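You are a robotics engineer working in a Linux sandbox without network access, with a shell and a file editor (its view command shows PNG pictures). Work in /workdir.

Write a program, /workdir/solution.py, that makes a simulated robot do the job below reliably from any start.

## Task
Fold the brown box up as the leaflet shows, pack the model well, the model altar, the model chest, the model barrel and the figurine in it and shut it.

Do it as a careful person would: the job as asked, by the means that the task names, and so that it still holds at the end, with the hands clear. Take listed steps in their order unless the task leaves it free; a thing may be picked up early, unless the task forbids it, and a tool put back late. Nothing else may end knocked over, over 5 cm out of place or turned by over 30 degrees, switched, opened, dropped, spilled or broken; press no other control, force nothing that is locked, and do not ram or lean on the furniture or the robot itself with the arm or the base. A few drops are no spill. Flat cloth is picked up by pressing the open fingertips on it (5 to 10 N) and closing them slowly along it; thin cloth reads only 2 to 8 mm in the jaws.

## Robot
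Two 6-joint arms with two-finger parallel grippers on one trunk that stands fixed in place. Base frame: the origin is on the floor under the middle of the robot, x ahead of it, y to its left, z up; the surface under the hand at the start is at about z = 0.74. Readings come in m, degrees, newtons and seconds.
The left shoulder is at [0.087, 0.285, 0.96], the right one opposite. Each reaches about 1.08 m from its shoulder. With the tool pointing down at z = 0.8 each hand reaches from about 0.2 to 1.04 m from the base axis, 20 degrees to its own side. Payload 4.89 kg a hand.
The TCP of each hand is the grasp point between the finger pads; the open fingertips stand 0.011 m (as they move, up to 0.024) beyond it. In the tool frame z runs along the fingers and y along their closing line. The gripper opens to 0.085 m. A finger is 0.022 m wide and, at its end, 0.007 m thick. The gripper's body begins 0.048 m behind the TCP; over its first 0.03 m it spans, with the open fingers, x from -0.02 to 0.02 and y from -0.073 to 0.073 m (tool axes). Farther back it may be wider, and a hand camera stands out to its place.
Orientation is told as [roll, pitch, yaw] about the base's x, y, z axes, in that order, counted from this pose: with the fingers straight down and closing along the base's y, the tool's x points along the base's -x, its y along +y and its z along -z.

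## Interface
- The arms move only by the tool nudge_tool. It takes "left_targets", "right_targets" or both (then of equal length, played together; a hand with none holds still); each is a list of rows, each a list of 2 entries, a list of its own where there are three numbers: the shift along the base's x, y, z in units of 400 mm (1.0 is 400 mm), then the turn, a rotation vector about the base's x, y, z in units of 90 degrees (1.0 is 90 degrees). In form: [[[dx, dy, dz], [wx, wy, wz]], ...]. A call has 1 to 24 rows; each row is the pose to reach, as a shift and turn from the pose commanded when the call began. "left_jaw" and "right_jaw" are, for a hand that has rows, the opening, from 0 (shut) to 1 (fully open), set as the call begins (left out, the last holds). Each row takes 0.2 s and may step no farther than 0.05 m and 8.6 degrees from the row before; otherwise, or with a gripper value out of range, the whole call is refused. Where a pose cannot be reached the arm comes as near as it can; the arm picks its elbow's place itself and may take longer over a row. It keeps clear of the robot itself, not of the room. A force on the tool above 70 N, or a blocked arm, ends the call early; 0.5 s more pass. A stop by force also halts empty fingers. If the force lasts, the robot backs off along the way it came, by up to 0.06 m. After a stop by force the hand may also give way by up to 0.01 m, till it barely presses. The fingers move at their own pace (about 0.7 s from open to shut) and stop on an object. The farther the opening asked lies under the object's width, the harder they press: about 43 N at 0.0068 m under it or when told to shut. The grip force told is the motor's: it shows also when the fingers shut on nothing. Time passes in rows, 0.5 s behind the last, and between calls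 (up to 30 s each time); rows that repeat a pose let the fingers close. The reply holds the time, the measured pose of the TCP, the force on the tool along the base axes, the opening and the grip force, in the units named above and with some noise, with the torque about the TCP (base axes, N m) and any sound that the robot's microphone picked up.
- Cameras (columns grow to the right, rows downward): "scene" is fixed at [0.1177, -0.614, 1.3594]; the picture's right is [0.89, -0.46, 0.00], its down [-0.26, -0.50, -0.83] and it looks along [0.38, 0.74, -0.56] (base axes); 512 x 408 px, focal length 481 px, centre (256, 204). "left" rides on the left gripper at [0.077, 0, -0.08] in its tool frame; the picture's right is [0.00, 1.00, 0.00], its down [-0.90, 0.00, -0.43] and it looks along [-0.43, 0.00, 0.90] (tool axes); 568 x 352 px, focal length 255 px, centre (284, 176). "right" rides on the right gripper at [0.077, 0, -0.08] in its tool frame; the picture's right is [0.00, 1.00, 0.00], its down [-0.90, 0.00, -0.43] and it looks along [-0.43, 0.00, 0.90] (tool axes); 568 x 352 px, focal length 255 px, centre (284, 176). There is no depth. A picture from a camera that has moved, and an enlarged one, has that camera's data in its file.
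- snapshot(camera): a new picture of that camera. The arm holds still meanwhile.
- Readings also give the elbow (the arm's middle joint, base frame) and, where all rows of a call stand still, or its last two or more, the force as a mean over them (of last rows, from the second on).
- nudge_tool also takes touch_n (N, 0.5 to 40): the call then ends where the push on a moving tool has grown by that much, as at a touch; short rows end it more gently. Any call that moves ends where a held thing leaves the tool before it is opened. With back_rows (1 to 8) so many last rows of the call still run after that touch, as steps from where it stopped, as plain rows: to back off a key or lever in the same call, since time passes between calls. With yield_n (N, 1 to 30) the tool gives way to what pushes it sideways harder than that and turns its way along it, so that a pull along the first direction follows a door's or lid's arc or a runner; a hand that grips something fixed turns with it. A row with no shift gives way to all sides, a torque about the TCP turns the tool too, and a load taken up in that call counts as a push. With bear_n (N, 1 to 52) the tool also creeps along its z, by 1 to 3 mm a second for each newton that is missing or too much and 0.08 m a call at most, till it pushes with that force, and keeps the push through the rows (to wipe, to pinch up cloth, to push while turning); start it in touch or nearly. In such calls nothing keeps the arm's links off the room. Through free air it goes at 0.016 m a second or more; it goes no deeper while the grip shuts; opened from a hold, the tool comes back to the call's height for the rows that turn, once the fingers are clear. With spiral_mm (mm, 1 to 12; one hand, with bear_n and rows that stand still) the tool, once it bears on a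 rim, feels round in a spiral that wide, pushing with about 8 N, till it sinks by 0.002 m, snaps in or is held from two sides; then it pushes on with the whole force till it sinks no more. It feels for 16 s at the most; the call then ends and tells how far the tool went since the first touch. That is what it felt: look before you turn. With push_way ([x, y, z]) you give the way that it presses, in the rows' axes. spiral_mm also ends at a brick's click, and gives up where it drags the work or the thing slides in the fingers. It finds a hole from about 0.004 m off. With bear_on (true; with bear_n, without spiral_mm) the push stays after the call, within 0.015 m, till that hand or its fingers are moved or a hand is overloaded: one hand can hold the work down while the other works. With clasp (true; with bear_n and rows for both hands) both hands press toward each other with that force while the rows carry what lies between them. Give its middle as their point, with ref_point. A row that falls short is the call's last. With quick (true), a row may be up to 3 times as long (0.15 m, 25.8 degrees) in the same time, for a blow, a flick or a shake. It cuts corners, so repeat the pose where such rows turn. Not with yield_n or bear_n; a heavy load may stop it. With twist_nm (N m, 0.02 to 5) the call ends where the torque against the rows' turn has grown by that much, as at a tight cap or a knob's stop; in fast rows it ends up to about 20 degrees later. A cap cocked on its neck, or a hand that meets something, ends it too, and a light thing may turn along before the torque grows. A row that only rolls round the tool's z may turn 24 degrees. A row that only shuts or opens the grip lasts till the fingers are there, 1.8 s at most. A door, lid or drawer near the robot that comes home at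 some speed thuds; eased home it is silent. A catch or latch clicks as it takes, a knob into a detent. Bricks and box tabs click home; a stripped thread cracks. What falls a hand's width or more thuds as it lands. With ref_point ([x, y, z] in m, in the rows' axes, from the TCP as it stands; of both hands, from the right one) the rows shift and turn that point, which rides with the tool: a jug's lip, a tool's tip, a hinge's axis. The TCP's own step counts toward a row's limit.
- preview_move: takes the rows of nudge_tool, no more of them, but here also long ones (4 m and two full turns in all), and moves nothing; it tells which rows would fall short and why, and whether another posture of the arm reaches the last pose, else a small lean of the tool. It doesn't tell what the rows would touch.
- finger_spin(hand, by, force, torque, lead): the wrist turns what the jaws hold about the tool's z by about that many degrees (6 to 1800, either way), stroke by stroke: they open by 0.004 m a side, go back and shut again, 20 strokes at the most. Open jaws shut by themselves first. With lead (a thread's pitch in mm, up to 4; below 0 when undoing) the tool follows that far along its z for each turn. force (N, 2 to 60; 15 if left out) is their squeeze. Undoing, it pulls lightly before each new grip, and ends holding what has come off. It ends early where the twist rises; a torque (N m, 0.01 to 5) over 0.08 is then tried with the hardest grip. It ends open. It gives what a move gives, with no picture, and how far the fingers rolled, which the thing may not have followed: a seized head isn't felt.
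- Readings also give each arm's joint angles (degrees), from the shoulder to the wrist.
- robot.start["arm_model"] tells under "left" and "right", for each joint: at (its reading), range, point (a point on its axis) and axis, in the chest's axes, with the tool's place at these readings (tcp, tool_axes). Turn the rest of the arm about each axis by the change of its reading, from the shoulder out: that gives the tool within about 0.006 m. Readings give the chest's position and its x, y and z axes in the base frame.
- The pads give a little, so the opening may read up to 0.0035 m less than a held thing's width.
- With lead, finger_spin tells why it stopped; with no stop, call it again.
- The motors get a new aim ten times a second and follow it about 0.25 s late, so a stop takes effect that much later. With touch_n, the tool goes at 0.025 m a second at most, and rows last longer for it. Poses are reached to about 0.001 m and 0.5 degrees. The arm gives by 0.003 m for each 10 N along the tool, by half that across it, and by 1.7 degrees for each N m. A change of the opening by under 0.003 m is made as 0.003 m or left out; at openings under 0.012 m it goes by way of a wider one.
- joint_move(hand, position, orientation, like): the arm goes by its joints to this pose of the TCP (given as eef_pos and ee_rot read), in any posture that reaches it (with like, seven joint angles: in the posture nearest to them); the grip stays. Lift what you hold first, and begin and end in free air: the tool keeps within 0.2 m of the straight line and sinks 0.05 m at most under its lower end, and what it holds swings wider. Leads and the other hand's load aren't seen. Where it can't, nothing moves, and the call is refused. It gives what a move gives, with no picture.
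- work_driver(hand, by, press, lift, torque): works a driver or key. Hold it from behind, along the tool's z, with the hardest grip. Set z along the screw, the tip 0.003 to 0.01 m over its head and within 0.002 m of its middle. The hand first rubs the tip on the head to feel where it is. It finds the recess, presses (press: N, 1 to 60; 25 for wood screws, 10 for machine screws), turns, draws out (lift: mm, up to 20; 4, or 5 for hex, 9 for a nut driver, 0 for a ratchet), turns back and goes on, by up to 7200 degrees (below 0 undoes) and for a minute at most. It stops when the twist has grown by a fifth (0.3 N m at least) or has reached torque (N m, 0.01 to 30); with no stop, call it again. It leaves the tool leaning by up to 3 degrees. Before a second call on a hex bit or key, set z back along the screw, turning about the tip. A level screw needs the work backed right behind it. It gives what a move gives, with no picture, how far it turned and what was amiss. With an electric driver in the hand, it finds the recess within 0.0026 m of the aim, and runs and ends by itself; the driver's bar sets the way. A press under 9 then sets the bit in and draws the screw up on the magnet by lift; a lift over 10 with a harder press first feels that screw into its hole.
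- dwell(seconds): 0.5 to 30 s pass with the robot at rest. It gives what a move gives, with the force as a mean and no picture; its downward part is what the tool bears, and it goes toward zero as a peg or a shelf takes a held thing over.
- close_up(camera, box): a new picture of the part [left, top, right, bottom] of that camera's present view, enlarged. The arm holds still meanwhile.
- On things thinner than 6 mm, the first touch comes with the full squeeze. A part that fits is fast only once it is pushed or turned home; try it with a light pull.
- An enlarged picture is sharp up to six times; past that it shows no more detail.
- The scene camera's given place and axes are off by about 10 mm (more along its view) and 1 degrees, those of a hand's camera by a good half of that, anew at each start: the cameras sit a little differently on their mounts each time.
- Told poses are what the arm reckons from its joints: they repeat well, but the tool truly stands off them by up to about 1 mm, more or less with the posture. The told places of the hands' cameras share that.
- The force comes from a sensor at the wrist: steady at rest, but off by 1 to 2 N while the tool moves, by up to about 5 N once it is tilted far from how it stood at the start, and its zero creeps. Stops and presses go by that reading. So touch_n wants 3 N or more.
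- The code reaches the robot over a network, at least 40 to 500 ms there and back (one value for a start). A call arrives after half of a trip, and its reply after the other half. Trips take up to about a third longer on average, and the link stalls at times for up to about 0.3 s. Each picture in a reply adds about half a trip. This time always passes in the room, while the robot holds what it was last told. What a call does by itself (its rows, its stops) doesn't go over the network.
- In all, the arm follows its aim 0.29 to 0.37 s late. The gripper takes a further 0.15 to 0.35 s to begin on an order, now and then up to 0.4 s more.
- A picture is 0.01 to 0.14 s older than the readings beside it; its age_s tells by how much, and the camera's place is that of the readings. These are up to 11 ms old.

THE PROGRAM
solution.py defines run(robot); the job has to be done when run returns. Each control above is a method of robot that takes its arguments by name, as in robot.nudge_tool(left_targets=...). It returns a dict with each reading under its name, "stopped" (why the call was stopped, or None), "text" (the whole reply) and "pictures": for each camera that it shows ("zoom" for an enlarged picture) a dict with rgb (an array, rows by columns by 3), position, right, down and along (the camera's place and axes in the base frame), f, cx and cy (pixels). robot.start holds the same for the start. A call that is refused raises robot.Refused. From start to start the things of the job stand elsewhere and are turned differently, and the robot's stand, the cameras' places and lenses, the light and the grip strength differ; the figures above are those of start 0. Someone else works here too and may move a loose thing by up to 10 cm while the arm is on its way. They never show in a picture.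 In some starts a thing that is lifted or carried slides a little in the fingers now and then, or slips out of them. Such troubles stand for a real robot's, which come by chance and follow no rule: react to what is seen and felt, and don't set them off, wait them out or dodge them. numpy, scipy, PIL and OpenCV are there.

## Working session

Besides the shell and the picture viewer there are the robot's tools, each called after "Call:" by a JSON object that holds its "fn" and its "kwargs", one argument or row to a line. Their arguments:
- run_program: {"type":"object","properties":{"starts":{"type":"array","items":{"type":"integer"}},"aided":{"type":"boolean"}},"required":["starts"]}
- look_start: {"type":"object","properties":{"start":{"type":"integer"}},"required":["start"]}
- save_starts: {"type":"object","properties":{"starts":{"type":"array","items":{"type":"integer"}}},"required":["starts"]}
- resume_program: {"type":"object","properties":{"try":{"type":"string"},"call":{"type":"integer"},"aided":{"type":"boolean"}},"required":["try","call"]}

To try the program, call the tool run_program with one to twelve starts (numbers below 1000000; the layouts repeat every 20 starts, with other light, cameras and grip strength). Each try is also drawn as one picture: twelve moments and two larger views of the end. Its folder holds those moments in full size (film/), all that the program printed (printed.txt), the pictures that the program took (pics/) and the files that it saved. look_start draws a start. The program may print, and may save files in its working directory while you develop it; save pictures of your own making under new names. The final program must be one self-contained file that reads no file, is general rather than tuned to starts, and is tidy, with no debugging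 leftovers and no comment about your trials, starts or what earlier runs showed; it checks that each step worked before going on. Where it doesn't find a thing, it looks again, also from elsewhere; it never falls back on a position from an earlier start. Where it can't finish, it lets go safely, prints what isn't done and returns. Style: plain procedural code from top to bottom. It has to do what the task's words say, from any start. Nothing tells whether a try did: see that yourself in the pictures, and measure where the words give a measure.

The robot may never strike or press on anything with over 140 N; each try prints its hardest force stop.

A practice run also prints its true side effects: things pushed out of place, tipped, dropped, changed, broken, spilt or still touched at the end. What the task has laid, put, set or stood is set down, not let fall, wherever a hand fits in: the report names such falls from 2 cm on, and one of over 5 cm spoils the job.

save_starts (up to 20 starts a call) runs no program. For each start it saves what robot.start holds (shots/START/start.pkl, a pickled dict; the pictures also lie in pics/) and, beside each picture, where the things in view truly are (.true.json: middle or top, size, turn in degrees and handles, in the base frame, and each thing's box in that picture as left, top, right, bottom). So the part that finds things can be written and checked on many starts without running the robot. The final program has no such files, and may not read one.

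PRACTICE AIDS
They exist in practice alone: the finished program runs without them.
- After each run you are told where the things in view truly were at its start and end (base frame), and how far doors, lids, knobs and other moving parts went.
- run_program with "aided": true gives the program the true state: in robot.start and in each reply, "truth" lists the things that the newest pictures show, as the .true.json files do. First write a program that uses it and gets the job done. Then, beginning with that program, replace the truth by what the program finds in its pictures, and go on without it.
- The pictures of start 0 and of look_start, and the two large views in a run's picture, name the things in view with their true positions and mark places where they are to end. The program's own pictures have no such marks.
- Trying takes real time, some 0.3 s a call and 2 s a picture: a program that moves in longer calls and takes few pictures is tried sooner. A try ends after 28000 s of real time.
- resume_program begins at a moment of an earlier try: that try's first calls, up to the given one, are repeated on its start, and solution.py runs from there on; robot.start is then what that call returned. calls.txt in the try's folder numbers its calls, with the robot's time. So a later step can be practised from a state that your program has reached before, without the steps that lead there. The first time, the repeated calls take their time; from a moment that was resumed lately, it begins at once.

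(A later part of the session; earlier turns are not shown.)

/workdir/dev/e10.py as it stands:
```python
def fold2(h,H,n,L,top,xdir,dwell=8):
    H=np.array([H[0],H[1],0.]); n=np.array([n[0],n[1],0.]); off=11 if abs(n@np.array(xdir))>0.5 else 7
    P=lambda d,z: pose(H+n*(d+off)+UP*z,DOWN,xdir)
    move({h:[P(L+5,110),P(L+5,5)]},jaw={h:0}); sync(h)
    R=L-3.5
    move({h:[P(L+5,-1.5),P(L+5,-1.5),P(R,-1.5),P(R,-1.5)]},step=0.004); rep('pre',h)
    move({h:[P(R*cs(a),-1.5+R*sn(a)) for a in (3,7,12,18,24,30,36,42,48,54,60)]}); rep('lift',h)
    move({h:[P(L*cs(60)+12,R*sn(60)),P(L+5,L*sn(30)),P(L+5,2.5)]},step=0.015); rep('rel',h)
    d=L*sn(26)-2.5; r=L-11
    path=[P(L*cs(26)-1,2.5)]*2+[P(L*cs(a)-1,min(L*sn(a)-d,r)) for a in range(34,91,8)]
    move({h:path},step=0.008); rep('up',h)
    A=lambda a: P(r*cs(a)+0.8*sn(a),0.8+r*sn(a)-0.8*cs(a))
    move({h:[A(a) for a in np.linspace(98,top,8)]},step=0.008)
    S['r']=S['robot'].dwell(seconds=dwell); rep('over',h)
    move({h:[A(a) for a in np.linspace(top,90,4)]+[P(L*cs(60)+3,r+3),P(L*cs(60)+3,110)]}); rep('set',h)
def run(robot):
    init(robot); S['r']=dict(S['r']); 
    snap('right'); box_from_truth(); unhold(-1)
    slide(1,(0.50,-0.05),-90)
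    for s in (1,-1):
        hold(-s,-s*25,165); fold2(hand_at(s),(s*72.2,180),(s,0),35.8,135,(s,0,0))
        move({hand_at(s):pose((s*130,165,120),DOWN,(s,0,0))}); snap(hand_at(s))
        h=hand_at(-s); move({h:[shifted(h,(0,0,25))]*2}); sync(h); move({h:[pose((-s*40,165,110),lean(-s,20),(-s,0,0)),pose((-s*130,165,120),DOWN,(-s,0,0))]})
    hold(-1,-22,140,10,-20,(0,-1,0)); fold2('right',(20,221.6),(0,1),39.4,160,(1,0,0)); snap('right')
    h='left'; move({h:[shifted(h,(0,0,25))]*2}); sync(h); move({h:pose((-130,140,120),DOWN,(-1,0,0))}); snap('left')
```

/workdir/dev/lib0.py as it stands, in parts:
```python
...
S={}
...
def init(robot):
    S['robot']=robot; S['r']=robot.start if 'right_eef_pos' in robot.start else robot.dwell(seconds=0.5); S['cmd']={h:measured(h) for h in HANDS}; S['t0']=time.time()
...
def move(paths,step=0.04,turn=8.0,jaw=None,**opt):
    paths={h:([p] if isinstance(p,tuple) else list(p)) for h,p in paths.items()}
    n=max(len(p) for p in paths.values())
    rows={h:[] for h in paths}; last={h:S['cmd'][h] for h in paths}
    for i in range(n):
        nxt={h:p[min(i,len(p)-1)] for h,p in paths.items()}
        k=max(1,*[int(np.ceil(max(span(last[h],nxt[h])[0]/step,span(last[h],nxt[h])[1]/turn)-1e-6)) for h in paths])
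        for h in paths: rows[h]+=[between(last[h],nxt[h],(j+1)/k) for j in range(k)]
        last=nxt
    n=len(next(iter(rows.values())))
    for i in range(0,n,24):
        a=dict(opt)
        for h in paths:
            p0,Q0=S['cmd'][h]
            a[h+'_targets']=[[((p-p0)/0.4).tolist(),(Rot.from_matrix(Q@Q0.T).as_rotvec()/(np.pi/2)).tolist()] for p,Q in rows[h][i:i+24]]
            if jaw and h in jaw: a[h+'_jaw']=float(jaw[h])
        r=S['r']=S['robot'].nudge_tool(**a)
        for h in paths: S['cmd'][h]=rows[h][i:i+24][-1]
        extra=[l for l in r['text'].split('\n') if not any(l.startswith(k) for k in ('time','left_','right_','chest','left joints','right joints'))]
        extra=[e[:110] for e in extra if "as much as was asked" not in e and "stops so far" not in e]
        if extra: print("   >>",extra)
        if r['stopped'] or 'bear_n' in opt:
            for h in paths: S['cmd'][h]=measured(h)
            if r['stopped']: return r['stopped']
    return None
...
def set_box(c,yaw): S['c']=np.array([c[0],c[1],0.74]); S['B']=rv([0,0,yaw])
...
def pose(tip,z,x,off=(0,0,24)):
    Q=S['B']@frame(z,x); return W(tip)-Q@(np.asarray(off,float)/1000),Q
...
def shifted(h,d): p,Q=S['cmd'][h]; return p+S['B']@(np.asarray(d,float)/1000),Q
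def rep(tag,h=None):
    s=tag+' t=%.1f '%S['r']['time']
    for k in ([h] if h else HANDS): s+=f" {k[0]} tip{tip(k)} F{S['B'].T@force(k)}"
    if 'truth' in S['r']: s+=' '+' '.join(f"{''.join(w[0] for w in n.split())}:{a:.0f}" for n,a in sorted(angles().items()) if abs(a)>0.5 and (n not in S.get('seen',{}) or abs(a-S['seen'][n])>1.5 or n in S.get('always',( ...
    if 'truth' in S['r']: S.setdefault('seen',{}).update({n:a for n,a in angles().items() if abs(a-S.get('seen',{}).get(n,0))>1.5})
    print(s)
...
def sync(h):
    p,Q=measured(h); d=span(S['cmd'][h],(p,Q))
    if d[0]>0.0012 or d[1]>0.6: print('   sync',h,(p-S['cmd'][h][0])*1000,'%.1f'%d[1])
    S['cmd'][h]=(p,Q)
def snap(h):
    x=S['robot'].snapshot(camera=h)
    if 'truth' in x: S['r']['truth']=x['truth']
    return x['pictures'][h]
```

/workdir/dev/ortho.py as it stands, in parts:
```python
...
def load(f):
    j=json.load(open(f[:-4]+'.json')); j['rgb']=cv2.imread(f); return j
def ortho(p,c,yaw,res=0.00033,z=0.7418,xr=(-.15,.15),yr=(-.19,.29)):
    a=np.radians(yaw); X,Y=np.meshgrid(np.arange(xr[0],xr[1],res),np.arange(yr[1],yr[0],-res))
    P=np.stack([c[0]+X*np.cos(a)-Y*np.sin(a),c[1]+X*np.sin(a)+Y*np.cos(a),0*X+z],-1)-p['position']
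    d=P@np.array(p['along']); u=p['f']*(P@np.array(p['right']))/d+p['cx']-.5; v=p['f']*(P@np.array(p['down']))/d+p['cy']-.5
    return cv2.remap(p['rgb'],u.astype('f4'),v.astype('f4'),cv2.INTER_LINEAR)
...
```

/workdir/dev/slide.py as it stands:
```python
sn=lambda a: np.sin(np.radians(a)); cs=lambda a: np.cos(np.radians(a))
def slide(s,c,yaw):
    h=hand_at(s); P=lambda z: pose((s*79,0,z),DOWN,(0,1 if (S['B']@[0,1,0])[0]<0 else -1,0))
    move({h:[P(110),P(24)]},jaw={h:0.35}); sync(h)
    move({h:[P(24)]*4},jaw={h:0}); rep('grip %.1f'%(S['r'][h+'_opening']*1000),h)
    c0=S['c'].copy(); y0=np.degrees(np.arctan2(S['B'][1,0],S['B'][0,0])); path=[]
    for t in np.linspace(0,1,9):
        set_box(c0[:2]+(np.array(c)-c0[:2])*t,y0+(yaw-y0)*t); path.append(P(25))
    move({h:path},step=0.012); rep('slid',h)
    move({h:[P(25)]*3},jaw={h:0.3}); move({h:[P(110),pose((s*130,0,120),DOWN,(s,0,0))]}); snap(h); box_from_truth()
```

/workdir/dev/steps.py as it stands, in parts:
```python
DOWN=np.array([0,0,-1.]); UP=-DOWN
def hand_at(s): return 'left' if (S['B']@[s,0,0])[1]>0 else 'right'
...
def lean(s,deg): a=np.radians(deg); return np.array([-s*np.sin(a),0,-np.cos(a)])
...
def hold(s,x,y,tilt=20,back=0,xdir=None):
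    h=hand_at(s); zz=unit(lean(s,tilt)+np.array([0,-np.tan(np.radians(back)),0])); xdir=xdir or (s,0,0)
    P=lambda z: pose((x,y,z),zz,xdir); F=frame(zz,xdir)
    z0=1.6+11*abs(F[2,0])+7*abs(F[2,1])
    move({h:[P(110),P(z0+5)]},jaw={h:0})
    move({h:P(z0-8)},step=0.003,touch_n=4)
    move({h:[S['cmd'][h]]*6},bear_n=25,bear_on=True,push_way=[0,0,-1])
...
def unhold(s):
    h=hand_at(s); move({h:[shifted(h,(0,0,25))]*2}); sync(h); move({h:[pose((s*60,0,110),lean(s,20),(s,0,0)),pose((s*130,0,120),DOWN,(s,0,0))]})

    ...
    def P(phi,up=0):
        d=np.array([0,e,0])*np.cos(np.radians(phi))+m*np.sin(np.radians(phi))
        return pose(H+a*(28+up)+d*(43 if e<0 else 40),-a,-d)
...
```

Call:
{"fn": "resume_program", "kwargs": {
  "try": "023_start4",
  "call": 115,
  "aided": true
}}

```text
start 4: the program ran to its end; ended at 424 s after 54 calls; force stops 0; side effects: none; picture: runs/024_start4/film.png
truly, at the start (base frame, m): brown box middle [0.536, -0.048, 0.741], turned -96.0 degrees; model well middle [0.466, -0.22, 0.749], turned 74.0 degrees; brown box inside top [0.538, -0.048, 0.742], turned -96.0 degrees; model altar middle [0.702, 0.112, 0.75], turned -170.0 degrees; model chest middle [0.698, -0.25, 0.751], turned -126.0 degrees; model barrel middle [0.76, 0.11, 0.752], turned 173.0 degrees; figurine middle [0.67, 0.176, 0.753], turned -166.0 degrees; brown box left side middle [0.547, 0.052, 0.741], turned to -0.0 degrees (shut 90.0, open 0.0); brown box left back ear middle [0.631, 0.043, 0.741], turned to 0.0 degrees (shut 90.0, open 0.0); brown box left front ear middle [0.46, 0.061, 0.741], turned to -0.0 degrees (shut 90.0, open 0.0); crypt wall tile middle [0.565, -0.385, 0.771], turned -87.0 degrees; crypt corner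 tile middle [0.65, -0.385, 0.777], turned -86.0 degrees; brown box right back ear middle [0.61, -0.157, 0.741], turned to 0.0 degrees (shut 90.0, open 0.0); brown box left lid wing middle [0.713, 0.024, 0.741], turned to 0.0 degrees (shut 90.0, open 0.0); brown box right side middle [0.526, -0.148, 0.741], turned to -0.0 degrees (shut 90.0, open 0.0); brown box right lid wing middle [0.695, -0.155, 0.741], turned to 0.0 degrees (shut 90.0, open 0.0)
truly, at the end (base frame, m): brown box middle [0.5, -0.052, 0.741], turned -90.0 degrees; model well middle [0.466, -0.22, 0.749], turned 74.0 degrees; brown box inside top [0.501, -0.052, 0.743], turned -90.0 degrees; model altar middle [0.702, 0.112, 0.75], turned -170.0 degrees; model chest middle [0.698, -0.25, 0.751], turned -126.0 degrees; model barrel middle [0.76, 0.11, 0.752], turned 173.0 degrees; figurine middle [0.67, 0.176, 0.753], turned -166.0 degrees; brown box lid flap middle [0.742, -0.052, 0.741], turned to 0.1 degrees (shut 90.0, open 0.0); brown box left lid wing middle [0.668, 0.039, 0.741], turned to 0.4 degrees (shut 90.0, open 0.0); brown box lid middle [0.666, -0.052, 0.741], turned to 0.0 degrees (shut 90.0, open 0.0); brown box left back ear middle [0.559, -0.001, 0.766], turned to 87.5 degrees (shut 90.0, open 0.0); brown box right lid wing middle [0.669, -0.142, 0.741], turned to 0.4 degrees (shut 90.0, open 0.0); brown box left side middle [0.5, 0.025, 0.766], turned to 88.7 degrees (shut 90.0, open 0.0); brown box back wall middle [0.585, -0.052, 0.741], turned to -0.1 degrees (shut 90.0, open 0.0); brown box right back ear middle [0.559, -0.102, 0.766], turned to 87.8 degrees (shut 90.0, open 0.0); box leaflet middle [0.979, -0.065, 0.873], turned -90.0 degrees
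truly, parts that move: brown box left side turns from 90 (shut) to 0 (open) degrees: -0 at the start, -0 to 90 on the way, 88.7 at the end; brown box left back ear turns from 90 (shut) to 0 (open) degrees: 0 at the start, 0 to 87.7 on the way, 87.5 at the end; brown box left front ear turns from 90 (shut) to 0 (open) degrees: -0 at the start, -0 to 127.7 on the way, 89.6 at the end; brown box right back ear turns from 90 (shut) to 0 (open) degrees: 0 at the start, 0 to 87.9 on the way, 87.8 at the end; brown box left lid wing turns from 90 (shut) to 0 (open) degrees: 0 at the start, -0.1 to 0.4 on the way, 0.4 at the end; brown box right side turns from 90 (shut) to 0 (open) degrees: -0 at the start, -0 to 90 on the way, 88.7 at the end; brown box right lid wing turns from 90 (shut) to 0 (open) degrees: 0 at the start, -0.1 to 0.4 on the way, 0.4 at the end; brown box inner wall turns from 90 (shut) to 0 (open) degrees: 22.6 at the start, 10.1 to 104.3 on the way, 99.9 at the end
box [601.4 -52.6 740. ] -91.11898480930914
   sync left [ -1.6   1.5 -11.2] 0.5
grip 2.3 t=301.0  r tip[78.8 -0.8 24.1] F[-0.7 -0.2 -0.1] fw:90 iw:101 lbe:88 lfe:90 ls:89 rbe:88 rfe:90 rs:90 wt:78
slid t=305.2  r tip[78.8 -0.1 24.9] F[-0.2  0.2 -0.4] bw:-1
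box [499.8 -52.  740. ] -90.0
   sync right [-1.3  0.6  0.4] 0.3
pre t=321.8  r tip[116.2 181.7   2.4] F[3.5 0.1 6.1] 
lift t=324.9  r tip[ 99.7 180.8  26.3] F[-0.3  0.1 -0.7] 
rel t=326.6  r tip[123.8 180.    2.8] F[-0.7  0.1 -0.1] 
up t=329.6  r tip[ 82.3 180.4  22.6] F[-0.3 -0.2 -0.4] 
over t=340.9  r tip[ 65.8 180.5  19. ] F[-0.2  0.1 -0.2] 
set t=343.3  r tip[104.1 180.4 109.6] F[-0.3 -0.2 -0.9] 
   sync left [ -0.7   0.  -12.1] 0.2
pre t=357.6  l tip[-117.7  181.8    2.5] F[-5.6  0.   8.6] 
lift t=360.7  l tip[-99.5 180.1  26.4] F[-0.5  0.2  0.1] 
rel t=362.4  l tip[-123.9  180.4    2.6] F[-0.1  0.8  1.5] 
up t=365.4  l tip[-82.7 179.9  22.6] F[-0.5  0.1 -0.3] 
over t=376.7  l tip[-66.5 180.1  18.3] F[-0.6 -0.2  0.4] 
set t=380.0  l tip[-103.8  180.5  109.4] F[-0.4  0.1 -0.4] 
   sync right [  0.5  -0.1 -11.2] 0.2
   sync right [-0.7  0.3  1.1] 0.4
pre t=397.6  r tip[ 20.9 268.4   0. ] F[-2.1 10.5  1.5] 
lift t=400.6  r tip[ 20.6 246.9  29.9] F[-0.6  0.2 -0.7] 
rel t=402.5  r tip[ 20.6 273.    1.9] F[ 0.1  0.1 -0.2] 
up t=405.5  r tip[ 20.6 227.8  24.6] F[-0.4  0.2 -0.7] 
over t=416.7  r tip[ 20.5 202.5  10.9] F[-0.4  0.2 -0.2] 
set t=419.0  r tip[ 20.3 251.3 109.9] F[-0.3  0.1 -0.8] 
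   sync left [  0.    0.1 -11.4] 0.4
```

```bash
cd /workdir; python3 - <<'E'
import sys,glob,cv2,numpy as np
sys.path.insert(0,'dev'); from ortho import *
fs=sorted(glob.glob('runs/024_start4/pics/*.png')); print([f[-13:] for f in fs])
out=[]
for f in fs[-4:-2]:
    o=ortho(load(f),(0.4998,-0.052),-90,res=0.0004,xr=(-.14,.14),yr=(0.05,.29))
    for X in (-108,-72.2,72.2,108): cv2.line(o,(int((X/1000+.14)/.0004),0),(int((X/1000+.14)/.0004),600),(0,0,255),1)
    for Y in (109,180,221.6,261): cv2.line(o,(0,int((.29-Y/1000)/.0004)),(700,int((.29-Y/1000)/.0004)),(255,0,0),1)
    out.append(o)
cv2.imwrite('/tmp/m.png',np.hstack(out))
E
```

```text
['153_right.png', '162_right.png', '177_right.png', '/194_left.png', '209_right.png', '/213_left.png']
```

View /tmp/m.png

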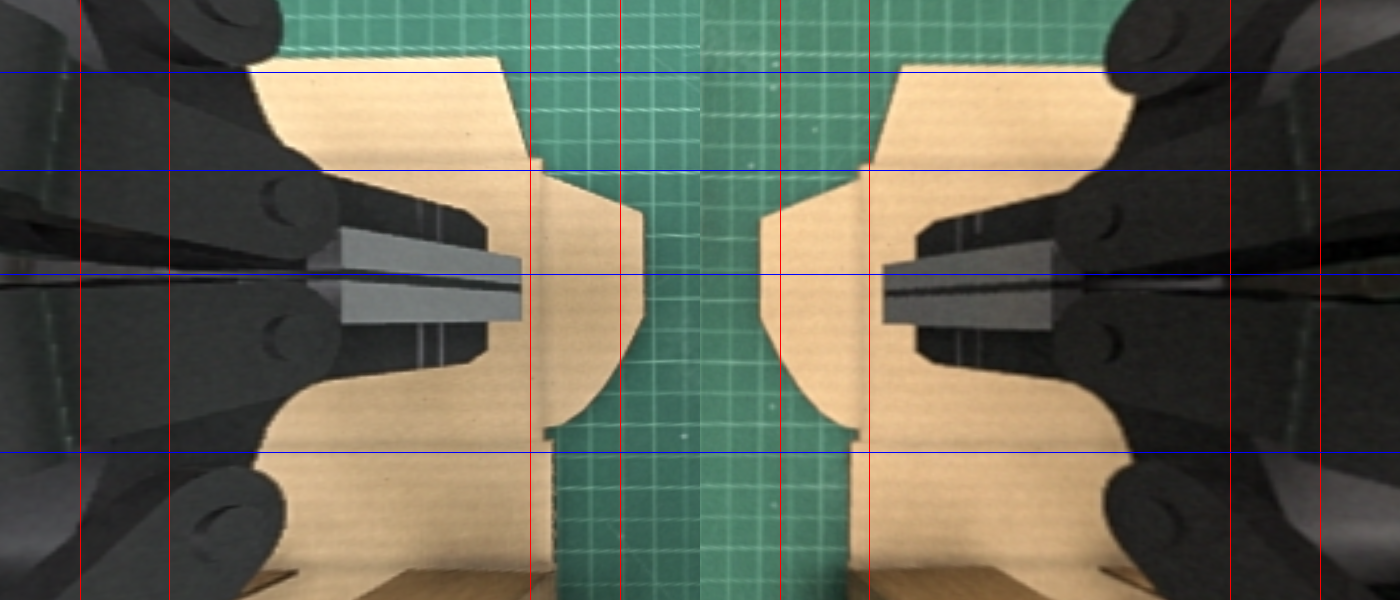

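```bash
cd /workdir; sed -n '116,127p' runs/024_start4/calls.txt; python3 - <<'E'
s=open('dev/e10.py').read()
s=s.replace("; unhold(-1)\n    slide(1,(0.50,-0.05),-90)","").replace("35.8,135","40,135").replace("39.4,160","40,160")
s=s.replace("""    move({h:[P(R*cs(a),-1.5+R*sn(a)) for a in (3,7,12,18,24,30,36,42,48,54,60)]}); rep('lift',h)""","""    for aa in (((3,7,12,18,24,30,36,42,48,54,60),) if off==11 else ((2,4),(7,10),(14,18),(24,30),(36,42,48,54,60))):
        move({h:[P(R*cs(a),-1.5+R*sn(a)) for a in aa]}); rep('lift',h)""")
open('dev/e10.py','w').write(s)
E
cat dev/lib0.py dev/steps.py dev/slide.py dev/e10.py > solution.py
```

```text
116 290.2 s snapshot
117 291.6 s nudge_tool
118 295.5 s nudge_tool
119 299.3 s nudge_tool
120 301.0 s nudge_tool
121 305.2 s nudge_tool
122 307.3 s nudge_tool
123 311.1 s nudge_tool
124 311.4 s snapshot
125 313.5 s nudge_tool
126 315.0 s nudge_tool
127 317.0 s nudge_tool
```

Call:
{"fn": "resume_program", "kwargs": {
  "try": "024_start4",
  "call": 123,
  "aided": true
}}

```text
start 4: the program ran to its end; ended at 428 s after 50 calls; force stops 0; side effects: none; picture: runs/025_start4/film.png
truly, at the start (base frame, m): brown box middle [0.536, -0.048, 0.741], turned -96.0 degrees; model well middle [0.466, -0.22, 0.749], turned 74.0 degrees; brown box inside top [0.538, -0.048, 0.742], turned -96.0 degrees; model altar middle [0.702, 0.112, 0.75], turned -170.0 degrees; model chest middle [0.698, -0.25, 0.751], turned -126.0 degrees; model barrel middle [0.76, 0.11, 0.752], turned 173.0 degrees; figurine middle [0.67, 0.176, 0.753], turned -166.0 degrees; brown box left side middle [0.547, 0.052, 0.741], turned to -0.0 degrees (shut 90.0, open 0.0); brown box left back ear middle [0.631, 0.043,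 0.741], turned to 0.0 degrees (shut 90.0, open 0.0); brown box left front ear middle [0.46, 0.061, 0.741], turned to -0.0 degrees (shut 90.0, open 0.0); crypt wall tile middle [0.565, -0.385, 0.771], turned -87.0 degrees; crypt corner tile middle [0.65, -0.385, 0.777], turned -86.0 degrees; brown box right back ear middle [0.61, -0.157, 0.741], turned to 0.0 degrees (shut 90.0, open 0.0); brown box left lid wing middle [0.713, 0.024, 0.741], turned to 0.0 degrees (shut 90.0, open 0.0); brown box right side middle [0.526, -0.148, 0.741], turned to -0.0 degrees (shut 90.0, open 0.0); brown box right lid wing middle [0.695, -0.155, 0.741], turned to 0.0 degrees (shut 90.0, open 0.0)
truly, at the end (base frame, m): brown box middle [0.501, -0.052, 0.741], turned -90.0 degrees; model well middle [0.466, -0.22, 0.749], turned 74.0 degrees; brown box inside top [0.502, -0.052, 0.743], turned -90.0 degrees; model altar middle [0.702, 0.112, 0.75], turned -170.0 degrees; model chest middle [0.698, -0.25, 0.751], turned -126.0 degrees; model barrel middle [0.76, 0.11, 0.752], turned 173.0 degrees; figurine middle [0.67, 0.176, 0.753], turned -166.0 degrees; brown box lid flap middle [0.721, -0.052, 0.761], turned to 94.4 degrees (shut 90.0, open 0.0); brown box left lid wing middle [0.669, 0.023, 0.759], turned to 80.4 degrees (shut 90.0, open 0.0); brown box right lid wing middle [0.669, -0.128, 0.759], turned to 79.3 degrees (shut 90.0, open 0.0); brown box lid middle [0.666, -0.052, 0.741], turned to 0.0 degrees (shut 90.0, open 0.0); brown box left back ear middle [0.56, -0.002, 0.766], turned to 87.5 degrees (shut 90.0, open 0.0); brown box left side middle [0.501, 0.025, 0.766], turned to 88.7 degrees (shut 90.0, open 0.0); brown box back wall middle [0.586, -0.052, 0.741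], turned to -0.1 degrees (shut 90.0, open 0.0); brown box right back ear middle [0.56, -0.102, 0.766], turned to 87.8 degrees (shut 90.0, open 0.0); box leaflet middle [0.979, -0.065, 0.873], turned -90.0 degrees
truly, parts that move: brown box left side turns from 90 (shut) to 0 (open) degrees: -0 at the start, -0 to 88.7 on the way, 88.7 at the end; brown box left back ear turns from 90 (shut) to 0 (open) degrees: 0 at the start, 0 to 87.6 on the way, 87.5 at the end; brown box left front ear turns from 90 (shut) to 0 (open) degrees: -0 at the start, -0 to -0 on the way, -0 at the end; brown box right back ear turns from 90 (shut) to 0 (open) degrees: 0 at the start, 0 to 87.9 on the way, 87.8 at the end; brown box left lid wing turns from 90 (shut) to 0 (open) degrees: 0 at the start, 0 to 136 on the way, 80.4 at the end; brown box right side turns from 90 (shut) to 0 (open) degrees: -0 at the start, -0 to 89.7 on the way, 88.7 at the end; brown box right lid wing turns from 90 (shut) to 0 (open) degrees: 0 at the start, 0 to 134.7 on the way, 79.3 at the end; brown box back wall turns from 90 (shut) to 0 (open) degrees: 0.2 at the start, -0.7 to 0.2 on the way, -0.1 at the end
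box [499.8 -52.  740. ] -90.0
pre t=321.8  r tip[124.3 179.8  -0.2] F[11.9 -2.4  4.3] lbe:88 ls:89 rbe:88 rs:89
lift t=324.9  r tip[105.  180.4  35.1] F[10.4 -3.  10.6] iw:100 rlw:58 wt:79
rel t=326.8  r tip[128.  179.2   2.5] F[-0.5 -0.2  0. ] rlw:26
up t=329.8  r tip[ 83.1 179.7  24.9] F[ 3.  -0.1 -0.7] rlw:93
over t=341.1  r tip[ 63.4 179.3  22.6] F[1.  1.  1.5] rlw:134
set t=343.3  r tip[106.5 179.5 109.8] F[-0.3 -0.2 -1. ] rlw:79
   sync left [  0.7   0.  -11.5] 0.2
   sync left [-0.7 -0.6  1.1] 0.5
pre t=357.7  l tip[-125.2  180.4    0.4] F[-14.5  -1.2   7. ] rfe:90
lift t=360.7  l tip[-102.7  179.8   29.7] F[-3.2  1.5  0.4] llw:63
rel t=362.6  l tip[-128.5  179.4    2.5] F[-0.2  0.1  0.4] llw:29
up t=365.6  l tip[-83.3 180.   24.4] F[-4.  -0.8  0.2] llw:93
over t=376.9  l tip[-63.8 179.7  22.1] F[-1.9  0.8  1.2] llw:136
set t=380.0  l tip[-105.9  180.5  109. ] F[0.3 0.5 0.4] llw:80
   sync right [ -0.6   0.7 -11.2] 0.1
pre t=397.5  r tip[ 21.  269.4   0.3] F[ 0.4 12.5  0.4] 
lift t=398.7  r tip[ 21.4 268.8   2.8] F[ 0.8 12.  -0.3] lf:4
lift t=400.0  r tip[ 21.4 268.3   6.4] F[ 0.9 11.  -0.4] lf:9
lift t=401.2  r tip[ 21.6 267.4  11. ] F[ 1.6 10.4 -0.5] lf:16
lift t=402.4  r tip[ 21.5 263.8  19.2] F[ 0.9 10.1  1.7] lf:29
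lift t=404.3  r tip[ 21.4 249.7  34.2] F[1.4 7.1 6. ] lf:58
rel t=406.2  r tip[ 20.9 273.1   2.6] F[-0.4 -0.1 -0.4] lf:26
up t=409.2  r tip[ 20.9 228.   25.4] F[-0.4  2.2 -0.5] lf:104
over t=420.4  r tip[ 20.8 201.5  12.3] F[-0.8  1.4  1. ] lf:159
set t=422.7  r tip[ 20.5 251.5 110. ] F[-0.5  0.1 -0.9] lf:94
   sync left [  0.3   1.  -11.8] 0.4
```

```bash
cd /workdir
tail -3 runs/025_start4/calls.txt
cat > dev/e11.py <<'E'
def lidpt(bw,ld,r,n=0):
    a=bw+ld
    return np.array([60.6+48.4*cs(bw)+r*cs(a)-n*sn(a),0.8+48.4*sn(bw)+r*sn(a)+n*cs(a)])
def away(s,y=0):
    h=hand_at(s); move({h:[shifted(h,(0,0,25))]*2}); sync(h); move({h:[shifted(h,(s*20,0,80)),pose((s*150,y,130),DOWN,(s,0,0))]})
def back(s=1):
    h=hand_at(s); hold(-s,-s*25,-12)
    def G(a,up=0):
        y,z=lidpt(a,0,112.6-0.5-up*0.05,20+up); return pose((s*20,y,z),(0,sn(a+3),-cs(a+3)),(s,0,0))
    move({h:[G(0,90),G(0)]},jaw={h:0.35}); move({h:[G(0)]*4},jaw={h:0}); rep('grip %.1f'%(S['r'][h+'_opening']*1000),h)
    move({h:[G(a) for a in np.arange(5,51,5)]}); rep('lift',h)
    move({h:[G(a) for a in (45,38,30,22)]}); rep('lower',h)
    move({h:[G(22)]*3},jaw={h:0.35}); move({h:G(22,50)}); rep('free',h)
    P=lambda y,z: pose((s*20,y+7,z),DOWN,(s,0,0))
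    move({h:[P(225,150),P(225,45)]},jaw={h:0})
    move({h:[P(*(lidpt(a,3,112.6,-0.8)-(0,18))) for a in np.arange(20,86,5)]+[P(*lidpt(89,4,95,-0.8))]},step=0.02); rep('up',h)
    S['r']=S['robot'].dwell(seconds=8); snap(h); rep('held',h)
    move({h:[P(*(lidpt(a,3,112.6,-0.8)-(0,18))) for a in np.arange(80,39,-10)]}); rep('rel',h)
    away(-s)
def shut(s=1):
    h=hand_at(s); g=hand_at(-s)
    R=lambda z: pose((-s*30,-58-3,z),(0,sn(25),-cs(25)),(-s,0,0))
    move({g:[R(110),R(60)]}); move({g:R(44)},step=0.003,touch_n=4); move({g:[S['cmd'][g]]*6},bear_n=15,bear_on=True,push_way=[0,0,-1]); rep('ridge',g)
    P=lambda y,z: pose((s*20,y+7,z),DOWN,(s,0,0))
    move({h:[P(*(lidpt(a,3,112.6,-0.8)-(0,22))) for a in np.arange(45,86,8)]},step=0.03); rep('up',h)
    for seq in ((8,16,24),(32,40,48),(54,60),(66,70)):
        move({h:[P(*lidpt(88,a,85,-0.8)) for a in seq]},step=0.01); rep('lid',h); snap(g)
    move({g:[shifted(g,(0,-20,20))]*2}); sync(g); move({g:pose((-s*150,-60,100),DOWN,(-s,0,0))})
    for seq in ((75,),(80,),(85,),(90,),(92,)):
        move({h:[P(*lidpt(90,a,85,-0.8)) for a in seq]},step=0.005); rep('lid',h)
    snap(g); S['r']=S['robot'].dwell(seconds=10); rep('held',h)
    move({h:P(-25,120)}); snap(h); rep('rel',h); S['r']=S['robot'].dwell(seconds=10); snap(g); rep('end',h)
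def run(robot):
    init(robot); S['r']=dict(S['r']); 
    set_box((0.5008,-0.052),-90); snap('left'); S['always']=('back wall','lid')
    back(); shut()
E
python3 - <<'E'
s=open('/workdir/dev/lib0.py').read()
s=s.replace("""        extra=[e[:110] for e in extra if "as much as was asked" not in e and "stops so far" not in e]""","""        extra=[e[:110] for e in extra if ("as much as was asked" not in e and "stops so far" not in e) or 'click' in e]
        if 'click' in r['text'] or 'sound' in r['text']: print('   SOUND',[l[-120:] for l in r['text'].split('\\n') if 'click' in l or 'sound' in l])""")
open('/workdir/dev/lib0.py','w').write(s)
E
cat dev/lib0.py dev/steps.py dev/slide.py dev/e11.py > solution.py
```

```text
171 424.4 s nudge_tool
172 427.6 s nudge_tool
173 427.9 s snapshot
```

Call:
{"fn": "resume_program", "kwargs": {
  "try": "025_start4",
  "call": 172,
  "aided": true
}}

```text
start 4: the program ran to its end; ended at 516 s after 42 calls; force stops 0; side effects: none; picture: runs/026_start4/film.png
truly, at the start (base frame, m): brown box middle [0.536, -0.048, 0.741], turned -96.0 degrees; model well middle [0.466, -0.22, 0.749], turned 74.0 degrees; brown box inside top [0.538, -0.048, 0.742], turned -96.0 degrees; model altar middle [0.702, 0.112, 0.75], turned -170.0 degrees; model chest middle [0.698, -0.25, 0.751], turned -126.0 degrees; model barrel middle [0.76, 0.11, 0.752], turned 173.0 degrees; figurine middle [0.67, 0.176, 0.753], turned -166.0 degrees; brown box left side middle [0.547, 0.052, 0.741], turned to -0.0 degrees (shut 90.0, open 0.0); brown box left back ear middle [0.631, 0.043, 0.741], turned to 0.0 degrees (shut 90.0, open 0.0); brown box left front ear middle [0.46, 0.061, 0.741], turned to -0.0 degrees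 (shut 90.0, open 0.0); crypt wall tile middle [0.565, -0.385, 0.771], turned -87.0 degrees; crypt corner tile middle [0.65, -0.385, 0.777], turned -86.0 degrees; brown box right back ear middle [0.61, -0.157, 0.741], turned to 0.0 degrees (shut 90.0, open 0.0); brown box left lid wing middle [0.713, 0.024, 0.741], turned to 0.0 degrees (shut 90.0, open 0.0); brown box right side middle [0.526, -0.148, 0.741], turned to -0.0 degrees (shut 90.0, open 0.0); brown box right lid wing middle [0.695, -0.155, 0.741], turned to 0.0 degrees (shut 90.0, open 0.0)
truly, at the end (base frame, m): brown box middle [0.508, -0.053, 0.741], turned -91.0 degrees; model well middle [0.466, -0.22, 0.749], turned 74.0 degrees; brown box inside top [0.509, -0.053, 0.742], turned -91.0 degrees; model altar middle [0.702, 0.112, 0.75], turned -170.0 degrees; model chest middle [0.698, -0.25, 0.751], turned -126.0 degrees; model barrel middle [0.76, 0.11, 0.752], turned 173.0 degrees; figurine middle [0.67, 0.176, 0.753], turned -166.0 degrees; brown box wall top middle [0.45, -0.052, 0.79], turned to 82.6 degrees (shut 90.0, open 0.0); brown box inner wall middle [0.453, -0.052, 0.767], turned to 96.5 degrees (shut 90.0, open 0.0); brown box front wall middle [0.447, -0.052, 0.766], turned to 89.5 degrees (shut 90.0, open 0.0); brown box right front ear middle [0.449, -0.099, 0.766], turned to 89.6 degrees (shut 90.0, open 0.0); brown box right side middle [0.507, -0.129, 0.766], turned to 88.9 degrees (shut 90.0, open 0.0); brown box left side middle [0.509, 0.024, 0.766], turned to 88.9 degrees (shut 90.0, open 0.0); brown box right back ear middle [0.566, -0.103, 0.766], turned to 87.7 degrees (shut 90.0, open 0.0); brown box left back ear middle [0.567, -0.003, 0.766], turned to 87.5 degrees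 (shut 90.0, open 0.0); brown box back wall middle [0.592, -0.054, 0.747], turned to 14.1 degrees (shut 90.0, open 0.0)
truly, parts that move: brown box left side turns from 90 (shut) to 0 (open) degrees: -0 at the start, -0 to 88.9 on the way, 88.9 at the end; brown box left back ear turns from 90 (shut) to 0 (open) degrees: 0 at the start, 0 to 87.6 on the way, 87.5 at the end; brown box left front ear turns from 90 (shut) to 0 (open) degrees: -0 at the start, -0 to 90.5 on the way, 89.6 at the end; brown box right back ear turns from 90 (shut) to 0 (open) degrees: 0 at the start, 0 to 87.9 on the way, 87.7 at the end; brown box left lid wing turns from 90 (shut) to 0 (open) degrees: 0 at the start, 0 to 136 on the way, 80.4 at the end; brown box right side turns from 90 (shut) to 0 (open) degrees: -0 at the start, -0 to 89.6 on the way, 88.9 at the end; brown box right lid wing turns from 90 (shut) to 0 (open) degrees: 0 at the start, 0 to 134.7 on the way, 79.3 at the end; brown box right front ear turns from 90 (shut) to 0 (open) degrees: 89.6 at the start, 89.6 to 90.6 on the way, 89.6 at the end
grip 2.3 t=438.0  r tip[ 20.6 221.2  21.2] F[ 0.8  2.5 -0.2] fw:90 iw:100 lbe:88 ls:89 lf:94 rfe:90 rlw:79 wt:79
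lift t=440.8  r tip[ 20.2 148.  137.3] F[-0.4 -0.6 -1.5] l:11 lf:89
lower t=442.5  r tip[ 20.3 201.8  81.1] F[-1.4  1.4  0.3] l:3 lf:92
free t=445.7  r tip[ 20.  180.6 125. ] F[-0.4 -0.1 -0.9] bw:14 rbe:88
up t=451.8  r tip[ 20.6  63.9 144.4] F[-0.5  0.6 -0.9] bw:14 rs:89
held t=460.6  r tip[ 20.7  64.1 144.3] F[-0.4  0.7 -0.8] bw:14
rel t=462.8  r tip[ 19.6 187.7  90.8] F[-0.7 -0.3 -0.2] lf:95
   sync left [  0.   -0.2 -10.4] 0.2
ridge t=472.4  l tip[-29.6 -61.8  47.9] F[-0.4 -4.6 13.5] iw:97 llw:80 wt:82
up t=474.4  r tip[ 20.2  76.8 139.8] F[-0.4  0.3 -0.6] bw:14
lid t=476.5  r tip[ 19.8  38.4 128.8] F[-0.5  0.3 -0.6] bw:14
lid t=478.9  r tip[ 19.9   9.1 109.3] F[-0.2  0.3 -0.2] bw:14
lid t=480.5  r tip[19.9 -2.6 95.5] F[-0.4  0.4  0. ] lfe:90
lid t=482.1  r tip[20.3 -9.3 82.3] F[-0.6  0.3 -0.4] 
   sync left [  0.8   0.9 -14. ] 0.3
lid t=486.8  r tip[ 19.6 -14.5  72. ] F[ 0.   0.4 -0.2] 
lid t=488.1  r tip[ 20.1 -16.   65.1] F[-0.4  0.  -0.5] 
lid t=489.5  r tip[ 20.  -17.4  57.6] F[-0.4  0.3  0. ] 
lid t=490.8  r tip[ 19.8 -17.1  50.5] F[-0.3  0.2  0. ] 
lid t=491.8  r tip[ 19.9 -17.   47.2] F[-0.5  0.5  0. ] 
held t=502.9  r tip[ 19.9 -17.   47.2] F[-0.6  0.2 -0.1] bw:14
rel t=504.2  r tip[ 19.9 -17.7 120.4] F[-0.3 -0.1 -1. ] bw:14
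end t=515.3  r tip[ 19.8 -17.6 120.4] F[-0.2  0.2 -0.8] bw:14
```

```bash
cd /workdir; python3 - <<'E'
s=open('dev/e11.py').read()
a=s.index("def back"); b=s.index("def shut")
s=s[:a]+'''def back(s=1):
    h=hand_at(s); hold(-s,-s*25,-12)
    def G(a,up=0):
        t=3+min(a,30+(a-30)*0.5); y,z=lidpt(a,0,112.6); z_=np.array([0,sn(t),-cs(t)])
        return pose(np.array([s*20,y,z])-z_*(20+up),z_,(s,0,0))
    move({h:[G(0,90),G(0)]},jaw={h:0.35}); move({h:[G(0)]*4},jaw={h:0}); rep('grip %.1f'%(S['r'][h+'_opening']*1000),h)
    move({h:[G(a) for a in np.arange(5,51,5)]}); snap(hand_at(-s)); rep('lift',h)
    move({h:[G(a) for a in np.arange(55,91,5)]}); rep('lift',h)
    S['r']=S['robot'].dwell(seconds=8); snap(hand_at(-s)); rep('held',h)
    move({h:[G(a) for a in (85,78,70,62,54)]}); rep('lower',h)
    move({h:[G(54)]*3},jaw={h:0.35}); move({h:G(54,50)}); snap(h); rep('free',h)
    move({h:pose((s*20,150,200),DOWN,(s,0,0))},jaw={h:0}); snap(h); rep('free',h)
    away(-s)
'''+s[b:]
s=s.replace("""    R=lambda z: pose((-s*30,-58-3,z),(0,sn(25),-cs(25)),(-s,0,0))
    move({g:[R(110),R(60)]}); move({g:R(44)},step=0.003,touch_n=4); move({g:[S['cmd'][g]]*6},bear_n=15,bear_on=True,push_way=[0,0,-1]); rep('ridge',g)
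""","""    R=lambda d: pose((-s*10,-61.4-1.5-d,50.5-1.5+d),(0,sn(45),-cs(45)),(-s,0,0))
    move({g:[R(50),R(0)]}); rep('ridge',g); move({h:P0(s)})
""").replace("def shut","def P0(s): return pose((s*20,200,200),DOWN,(s,0,0))\ndef shut")
s=s.replace("""    move({g:[shifted(g,(0,-20,20))]*2}); sync(g); move({g:pose((-s*150,-60,100),DOWN,(-s,0,0))})
""","").replace("move({h:[P(*(lidpt(a,3,112.6,-0.8)-(0,22))) for a in np.arange(45,86,8)]}","move({h:[P(193,100)]+[P(*(lidpt(a,3,112.6,-0.8)-(0,22))) for a in np.arange(45,86,8)]}")
s=s.replace("snap(h); rep('rel',h); S['r']","snap(h); rep('rel',h); move({g:R(60)}); S['r']")
open('dev/e11.py','w').write(s)
E
cat dev/lib0.py dev/steps.py dev/slide.py dev/e11.py > solution.py
```

```text
(no output)
```

Call:
{"fn": "resume_program", "kwargs": {
  "try": "025_start4",
  "call": 172,
  "aided": true
}}

```text
start 4: the program ran to its end; ended at 511 s after 42 calls; force stops 0; side effects: none; picture: runs/027_start4/film.png
truly, at the start (base frame, m): brown box middle [0.536, -0.048, 0.741], turned -96.0 degrees; model well middle [0.466, -0.22, 0.749], turned 74.0 degrees; brown box inside top [0.538, -0.048, 0.742], turned -96.0 degrees; model altar middle [0.702, 0.112, 0.75], turned -170.0 degrees; model chest middle [0.698, -0.25, 0.751], turned -126.0 degrees; model barrel middle [0.76, 0.11, 0.752], turned 173.0 degrees; figurine middle [0.67, 0.176, 0.753], turned -166.0 degrees; brown box left side middle [0.547, 0.052, 0.741], turned to -0.0 degrees (shut 90.0, open 0.0); brown box left back ear middle [0.631, 0.043, 0.741], turned to 0.0 degrees (shut 90.0, open 0.0); brown box left front ear middle [0.46, 0.061, 0.741], turned to -0.0 degrees (shut 90.0, open 0.0); crypt wall tile middle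 [0.565, -0.385, 0.771], turned -87.0 degrees; crypt corner tile middle [0.65, -0.385, 0.777], turned -86.0 degrees; brown box right back ear middle [0.61, -0.157, 0.741], turned to 0.0 degrees (shut 90.0, open 0.0); brown box left lid wing middle [0.713, 0.024, 0.741], turned to 0.0 degrees (shut 90.0, open 0.0); brown box right side middle [0.526, -0.148, 0.741], turned to -0.0 degrees (shut 90.0, open 0.0); brown box right lid wing middle [0.695, -0.155, 0.741], turned to 0.0 degrees (shut 90.0, open 0.0)
truly, at the end (base frame, m): brown box middle [0.522, -0.059, 0.741], turned -95.0 degrees; model well middle [0.466, -0.22, 0.749], turned 74.0 degrees; brown box inside top [0.524, -0.059, 0.742], turned -95.0 degrees; model altar middle [0.702, 0.112, 0.75], turned -170.0 degrees; model chest middle [0.698, -0.25, 0.751], turned -126.0 degrees; model barrel middle [0.76, 0.11, 0.752], turned 173.0 degrees; figurine middle [0.67, 0.176, 0.753], turned -166.0 degrees; brown box inner wall middle [0.454, -0.052, 0.801], turned to 47.2 degrees (shut 90.0, open 0.0); brown box lid flap middle [0.584, -0.064, 0.89], turned to 90.8 degrees (shut 90.0, open 0.0); brown box wall top middle [0.434, -0.051, 0.784], turned to 40.7 degrees (shut 90.0, open 0.0); brown box right front ear middle [0.459, -0.106, 0.771], turned to 87.1 degrees (shut 90.0, open 0.0); brown box front wall middle [0.448, -0.052, 0.761], turned to 54.7 degrees (shut 90.0, open 0.0); brown box left front ear middle [0.468, -0.001, 0.771], turned to 87.3 degrees (shut 90.0, open 0.0); brown box lid middle [0.608, -0.066, 0.836], turned to 41.3 degrees (shut 90.0, open 0.0); brown box right side middle [0.515, -0.14, 0.765], turned to 77.6 degrees (shut 90.0, open 0.0); brown box right lid wing middle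 [0.589, -0.152, 0.838], turned to 35.2 degrees (shut 90.0, open 0.0)
truly, parts that move: brown box left side turns from 90 (shut) to 0 (open) degrees: -0 at the start, -0 to 88.8 on the way, 77.6 at the end; brown box left back ear turns from 90 (shut) to 0 (open) degrees: 0 at the start, 0 to 89.2 on the way, 87.8 at the end; brown box left front ear turns from 90 (shut) to 0 (open) degrees: -0 at the start, -0 to 91.6 on the way, 87.3 at the end; brown box right back ear turns from 90 (shut) to 0 (open) degrees: 0 at the start, 0 to 125.4 on the way, 88 at the end; brown box left lid wing turns from 90 (shut) to 0 (open) degrees: 0 at the start, 0 to 80.4 on the way, 71.3 at the end; brown box right side turns from 90 (shut) to 0 (open) degrees: -0 at the start, -0 to 88.8 on the way, 77.6 at the end; brown box right lid wing turns from 90 (shut) to 0 (open) degrees: 0 at the start, 0 to 79.3 on the way, 35.2 at the end; brown box lid flap turns from 90 (shut) to 0 (open) degrees: 94.4 at the start, 46.3 to 94.4 on the way, 90.8 at the end
grip 2.3 t=437.9  r tip[ 20.3 220.9  21.5] F[-0.5  2.4 -0.5] fw:90 iw:100 lbe:88 ls:89 lf:94 rlw:79 wt:79
lift t=440.7  r tip[ 20.4 150.3 139.3] F[-1.   0.1 -1.3] bw:42 lfe:90 l:12 lf:79
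lift t=443.5  r tip[ 21.   43.4 171. ] F[ 1.   3.7 -1.7] bw:85 lbe:89 l:7 lf:62
held t=452.3  r tip[ 21.3  42.9 170.9] F[ 0.3  3.  -1.4] bw:85 l:7
lower t=454.5  r tip[ 20.9 140.5 147.2] F[ 1.7 -0.9  0. ] bw:53 l:2 lf:80
free t=457.6  r tip[ 20.4 105.  181.3] F[-0.7 -0.7 -0.8] bw:42 rbe:88 rs:89
free t=460.1  r tip[ 20.1 149.5 200.9] F[-0.3 -0.1 -0.8] bw:42 rfe:90
   sync left [  0.1   0.2 -10.7] 0.2
ridge t=466.2  l tip[-10.5 -63.7  49.8] F[-0.9 -0.6  1.1] 
up t=471.2  r tip[ 20.5  75.8 140.6] F[-0.4  0.6 -0.3] llw:78 l:23 lf:93
lid t=473.3  r tip[ 20.4  37.2 129.9] F[-0.3  1.  -0.1] l:28
lid t=475.7  r tip[ 20.3   9.9 113.7] F[1.  5.1 7.2] bw:91 l:40
lid t=477.3  r tip[ 19.4   6.3 114.1] F[ 1.  19.7 35.2] bw:91 l:40
lid t=478.9  r tip[ 19.7   6.  112.8] F[ 3.5 31.6 59.9] iw:107 llw:75 l:40 rbe:115 rlw:76 wt:72
lid t=480.8  r tip[ 19.2 -12.4  85.1] F[-0.4  1.5 25.6] bw:99 fw:95 iw:38 l:51 rbe:125 rfe:110 rlw:30 rs:74 wt:26
lid t=482.0  r tip[ 18.9 -12.6  82.4] F[ 1.3  2.8 35.8] bw:99 fw:93 iw:40 l:54 lf:89 rfe:108 rlw:26 wt:27
lid t=483.3  r tip[ 18.5 -12.1  79.7] F[ 2.1  5.8 45.7] bw:98 fw:89 iw:42 l:56 lf:84 rfe:103 rlw:23 wt:30
lid t=484.6  r tip[ 18.3 -10.3  77.2] F[ 3.8  7.9 55.8] bw:97 fw:84 iw:43 l:60 lf:77 rbe:123 rfe:97 rlw:20 wt:32
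lid t=485.6  r tip[18.5 -8.9 75.3] F[ 2.3 10.8 58.6] bw:96 fw:80 l:63 lf:70 rfe:92 rlw:19
held t=496.8  r tip[19.8 -3.2 69.8] F[ 5.1 29.  41.3] fw:72 iw:46 lfe:87 l:74 lf:46 rbe:118 rfe:86 rlw:14 rs:77 wt:36
rel t=498.0  r tip[ 20.3 -19.8 121.1] F[-0.5  0.4 -1.1] fw:58 ls:78 l:41 lf:91 rlw:35 wt:40
end t=510.6  r tip[ 20.2 -19.5 121.4] F[-0.1  0.5 -0.5] fw:55 l:41 rbe:88
```

```bash
cd /workdir
python3 - <<'E'
s=open('dev/e10.py').read(); s=s[:s.index('def run')]
s=s.replace("[P(L+5,-1.5),P(L+5,-1.5),P(R,-1.5),P(R,-1.5)]","[P(L+5,-2.5),P(L+5,-2.5),P(R,-3.5),P(R,-3.5)]").replace("if off==11 else ((2,4),(7,10),(14,18),(24,30),(36,42,48,54,60))","")
s=s.replace("0.8*","1.2*").replace("0.8+","1.2+")
open('dev/fold2.py','w').write(s)
s=open('dev/e11.py').read()
a=s.index("    for seq in ((8,16,24)"); b=s.index("def run")
s=s[:a]+'''    for seq in ((8,16,24,32),(40,48),(54,60),(66,70),(75,),(80,),(85,),(90,),(93,)):
        if move({h:[P(*lidpt(89,a,85,-1.2)) for a in seq]},step=0.004,touch_n=10): rep('STOP',h); snap(g); break
        rep('lid',h)
        if seq[0] in (40,66,75): snap(g)
    print(S['r']['text'][-500:])
    snap(g); S['r']=S['robot'].dwell(seconds=30); rep('held',h)
    for z in (55,62,75,120): move({h:P(-25,z)}); snap(g); rep('rel',h)
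    move({g:R(60)}); S['r']=S['robot'].dwell(seconds=10); snap(g); rep('end',h)
def run(robot):
    init(robot); S['r']=dict(S['r']); 
    set_box((0.5003,-0.052),-90); snap('left')
    for s in (1,-1):
        hold(-s,-s*25,165); fold2(hand_at(s),(s*72.2,180),(s,0),40,152,(s,0,0))
        move({hand_at(s):pose((s*130,165,120),DOWN,(s,0,0))})
        h=hand_at(-s); move({h:[shifted(h,(0,0,25))]*2}); sync(h); move({h:[pose((-s*40,165,110),lean(-s,20),(-s,0,0)),pose((-s*130,165,120),DOWN,(-s,0,0))]})
    hold(-1,-22,140,10,-20,(0,-1,0)); fold2('right',(20,221.6),(0,1),40.5,171,(1,0,0))
    h='left'; move({h:[shifted(h,(0,0,25))]*2}); sync(h); move({h:pose((-130,140,120),DOWN,(-1,0,0))}); snap('left')
    S['always']=('back wall','lid')
    back(); shut()
'''
open('dev/e12.py','w').write(s)
E
cat dev/lib0.py dev/steps.py dev/slide.py dev/fold2.py dev/e12.py > solution.py
```

```text
(no output)
```

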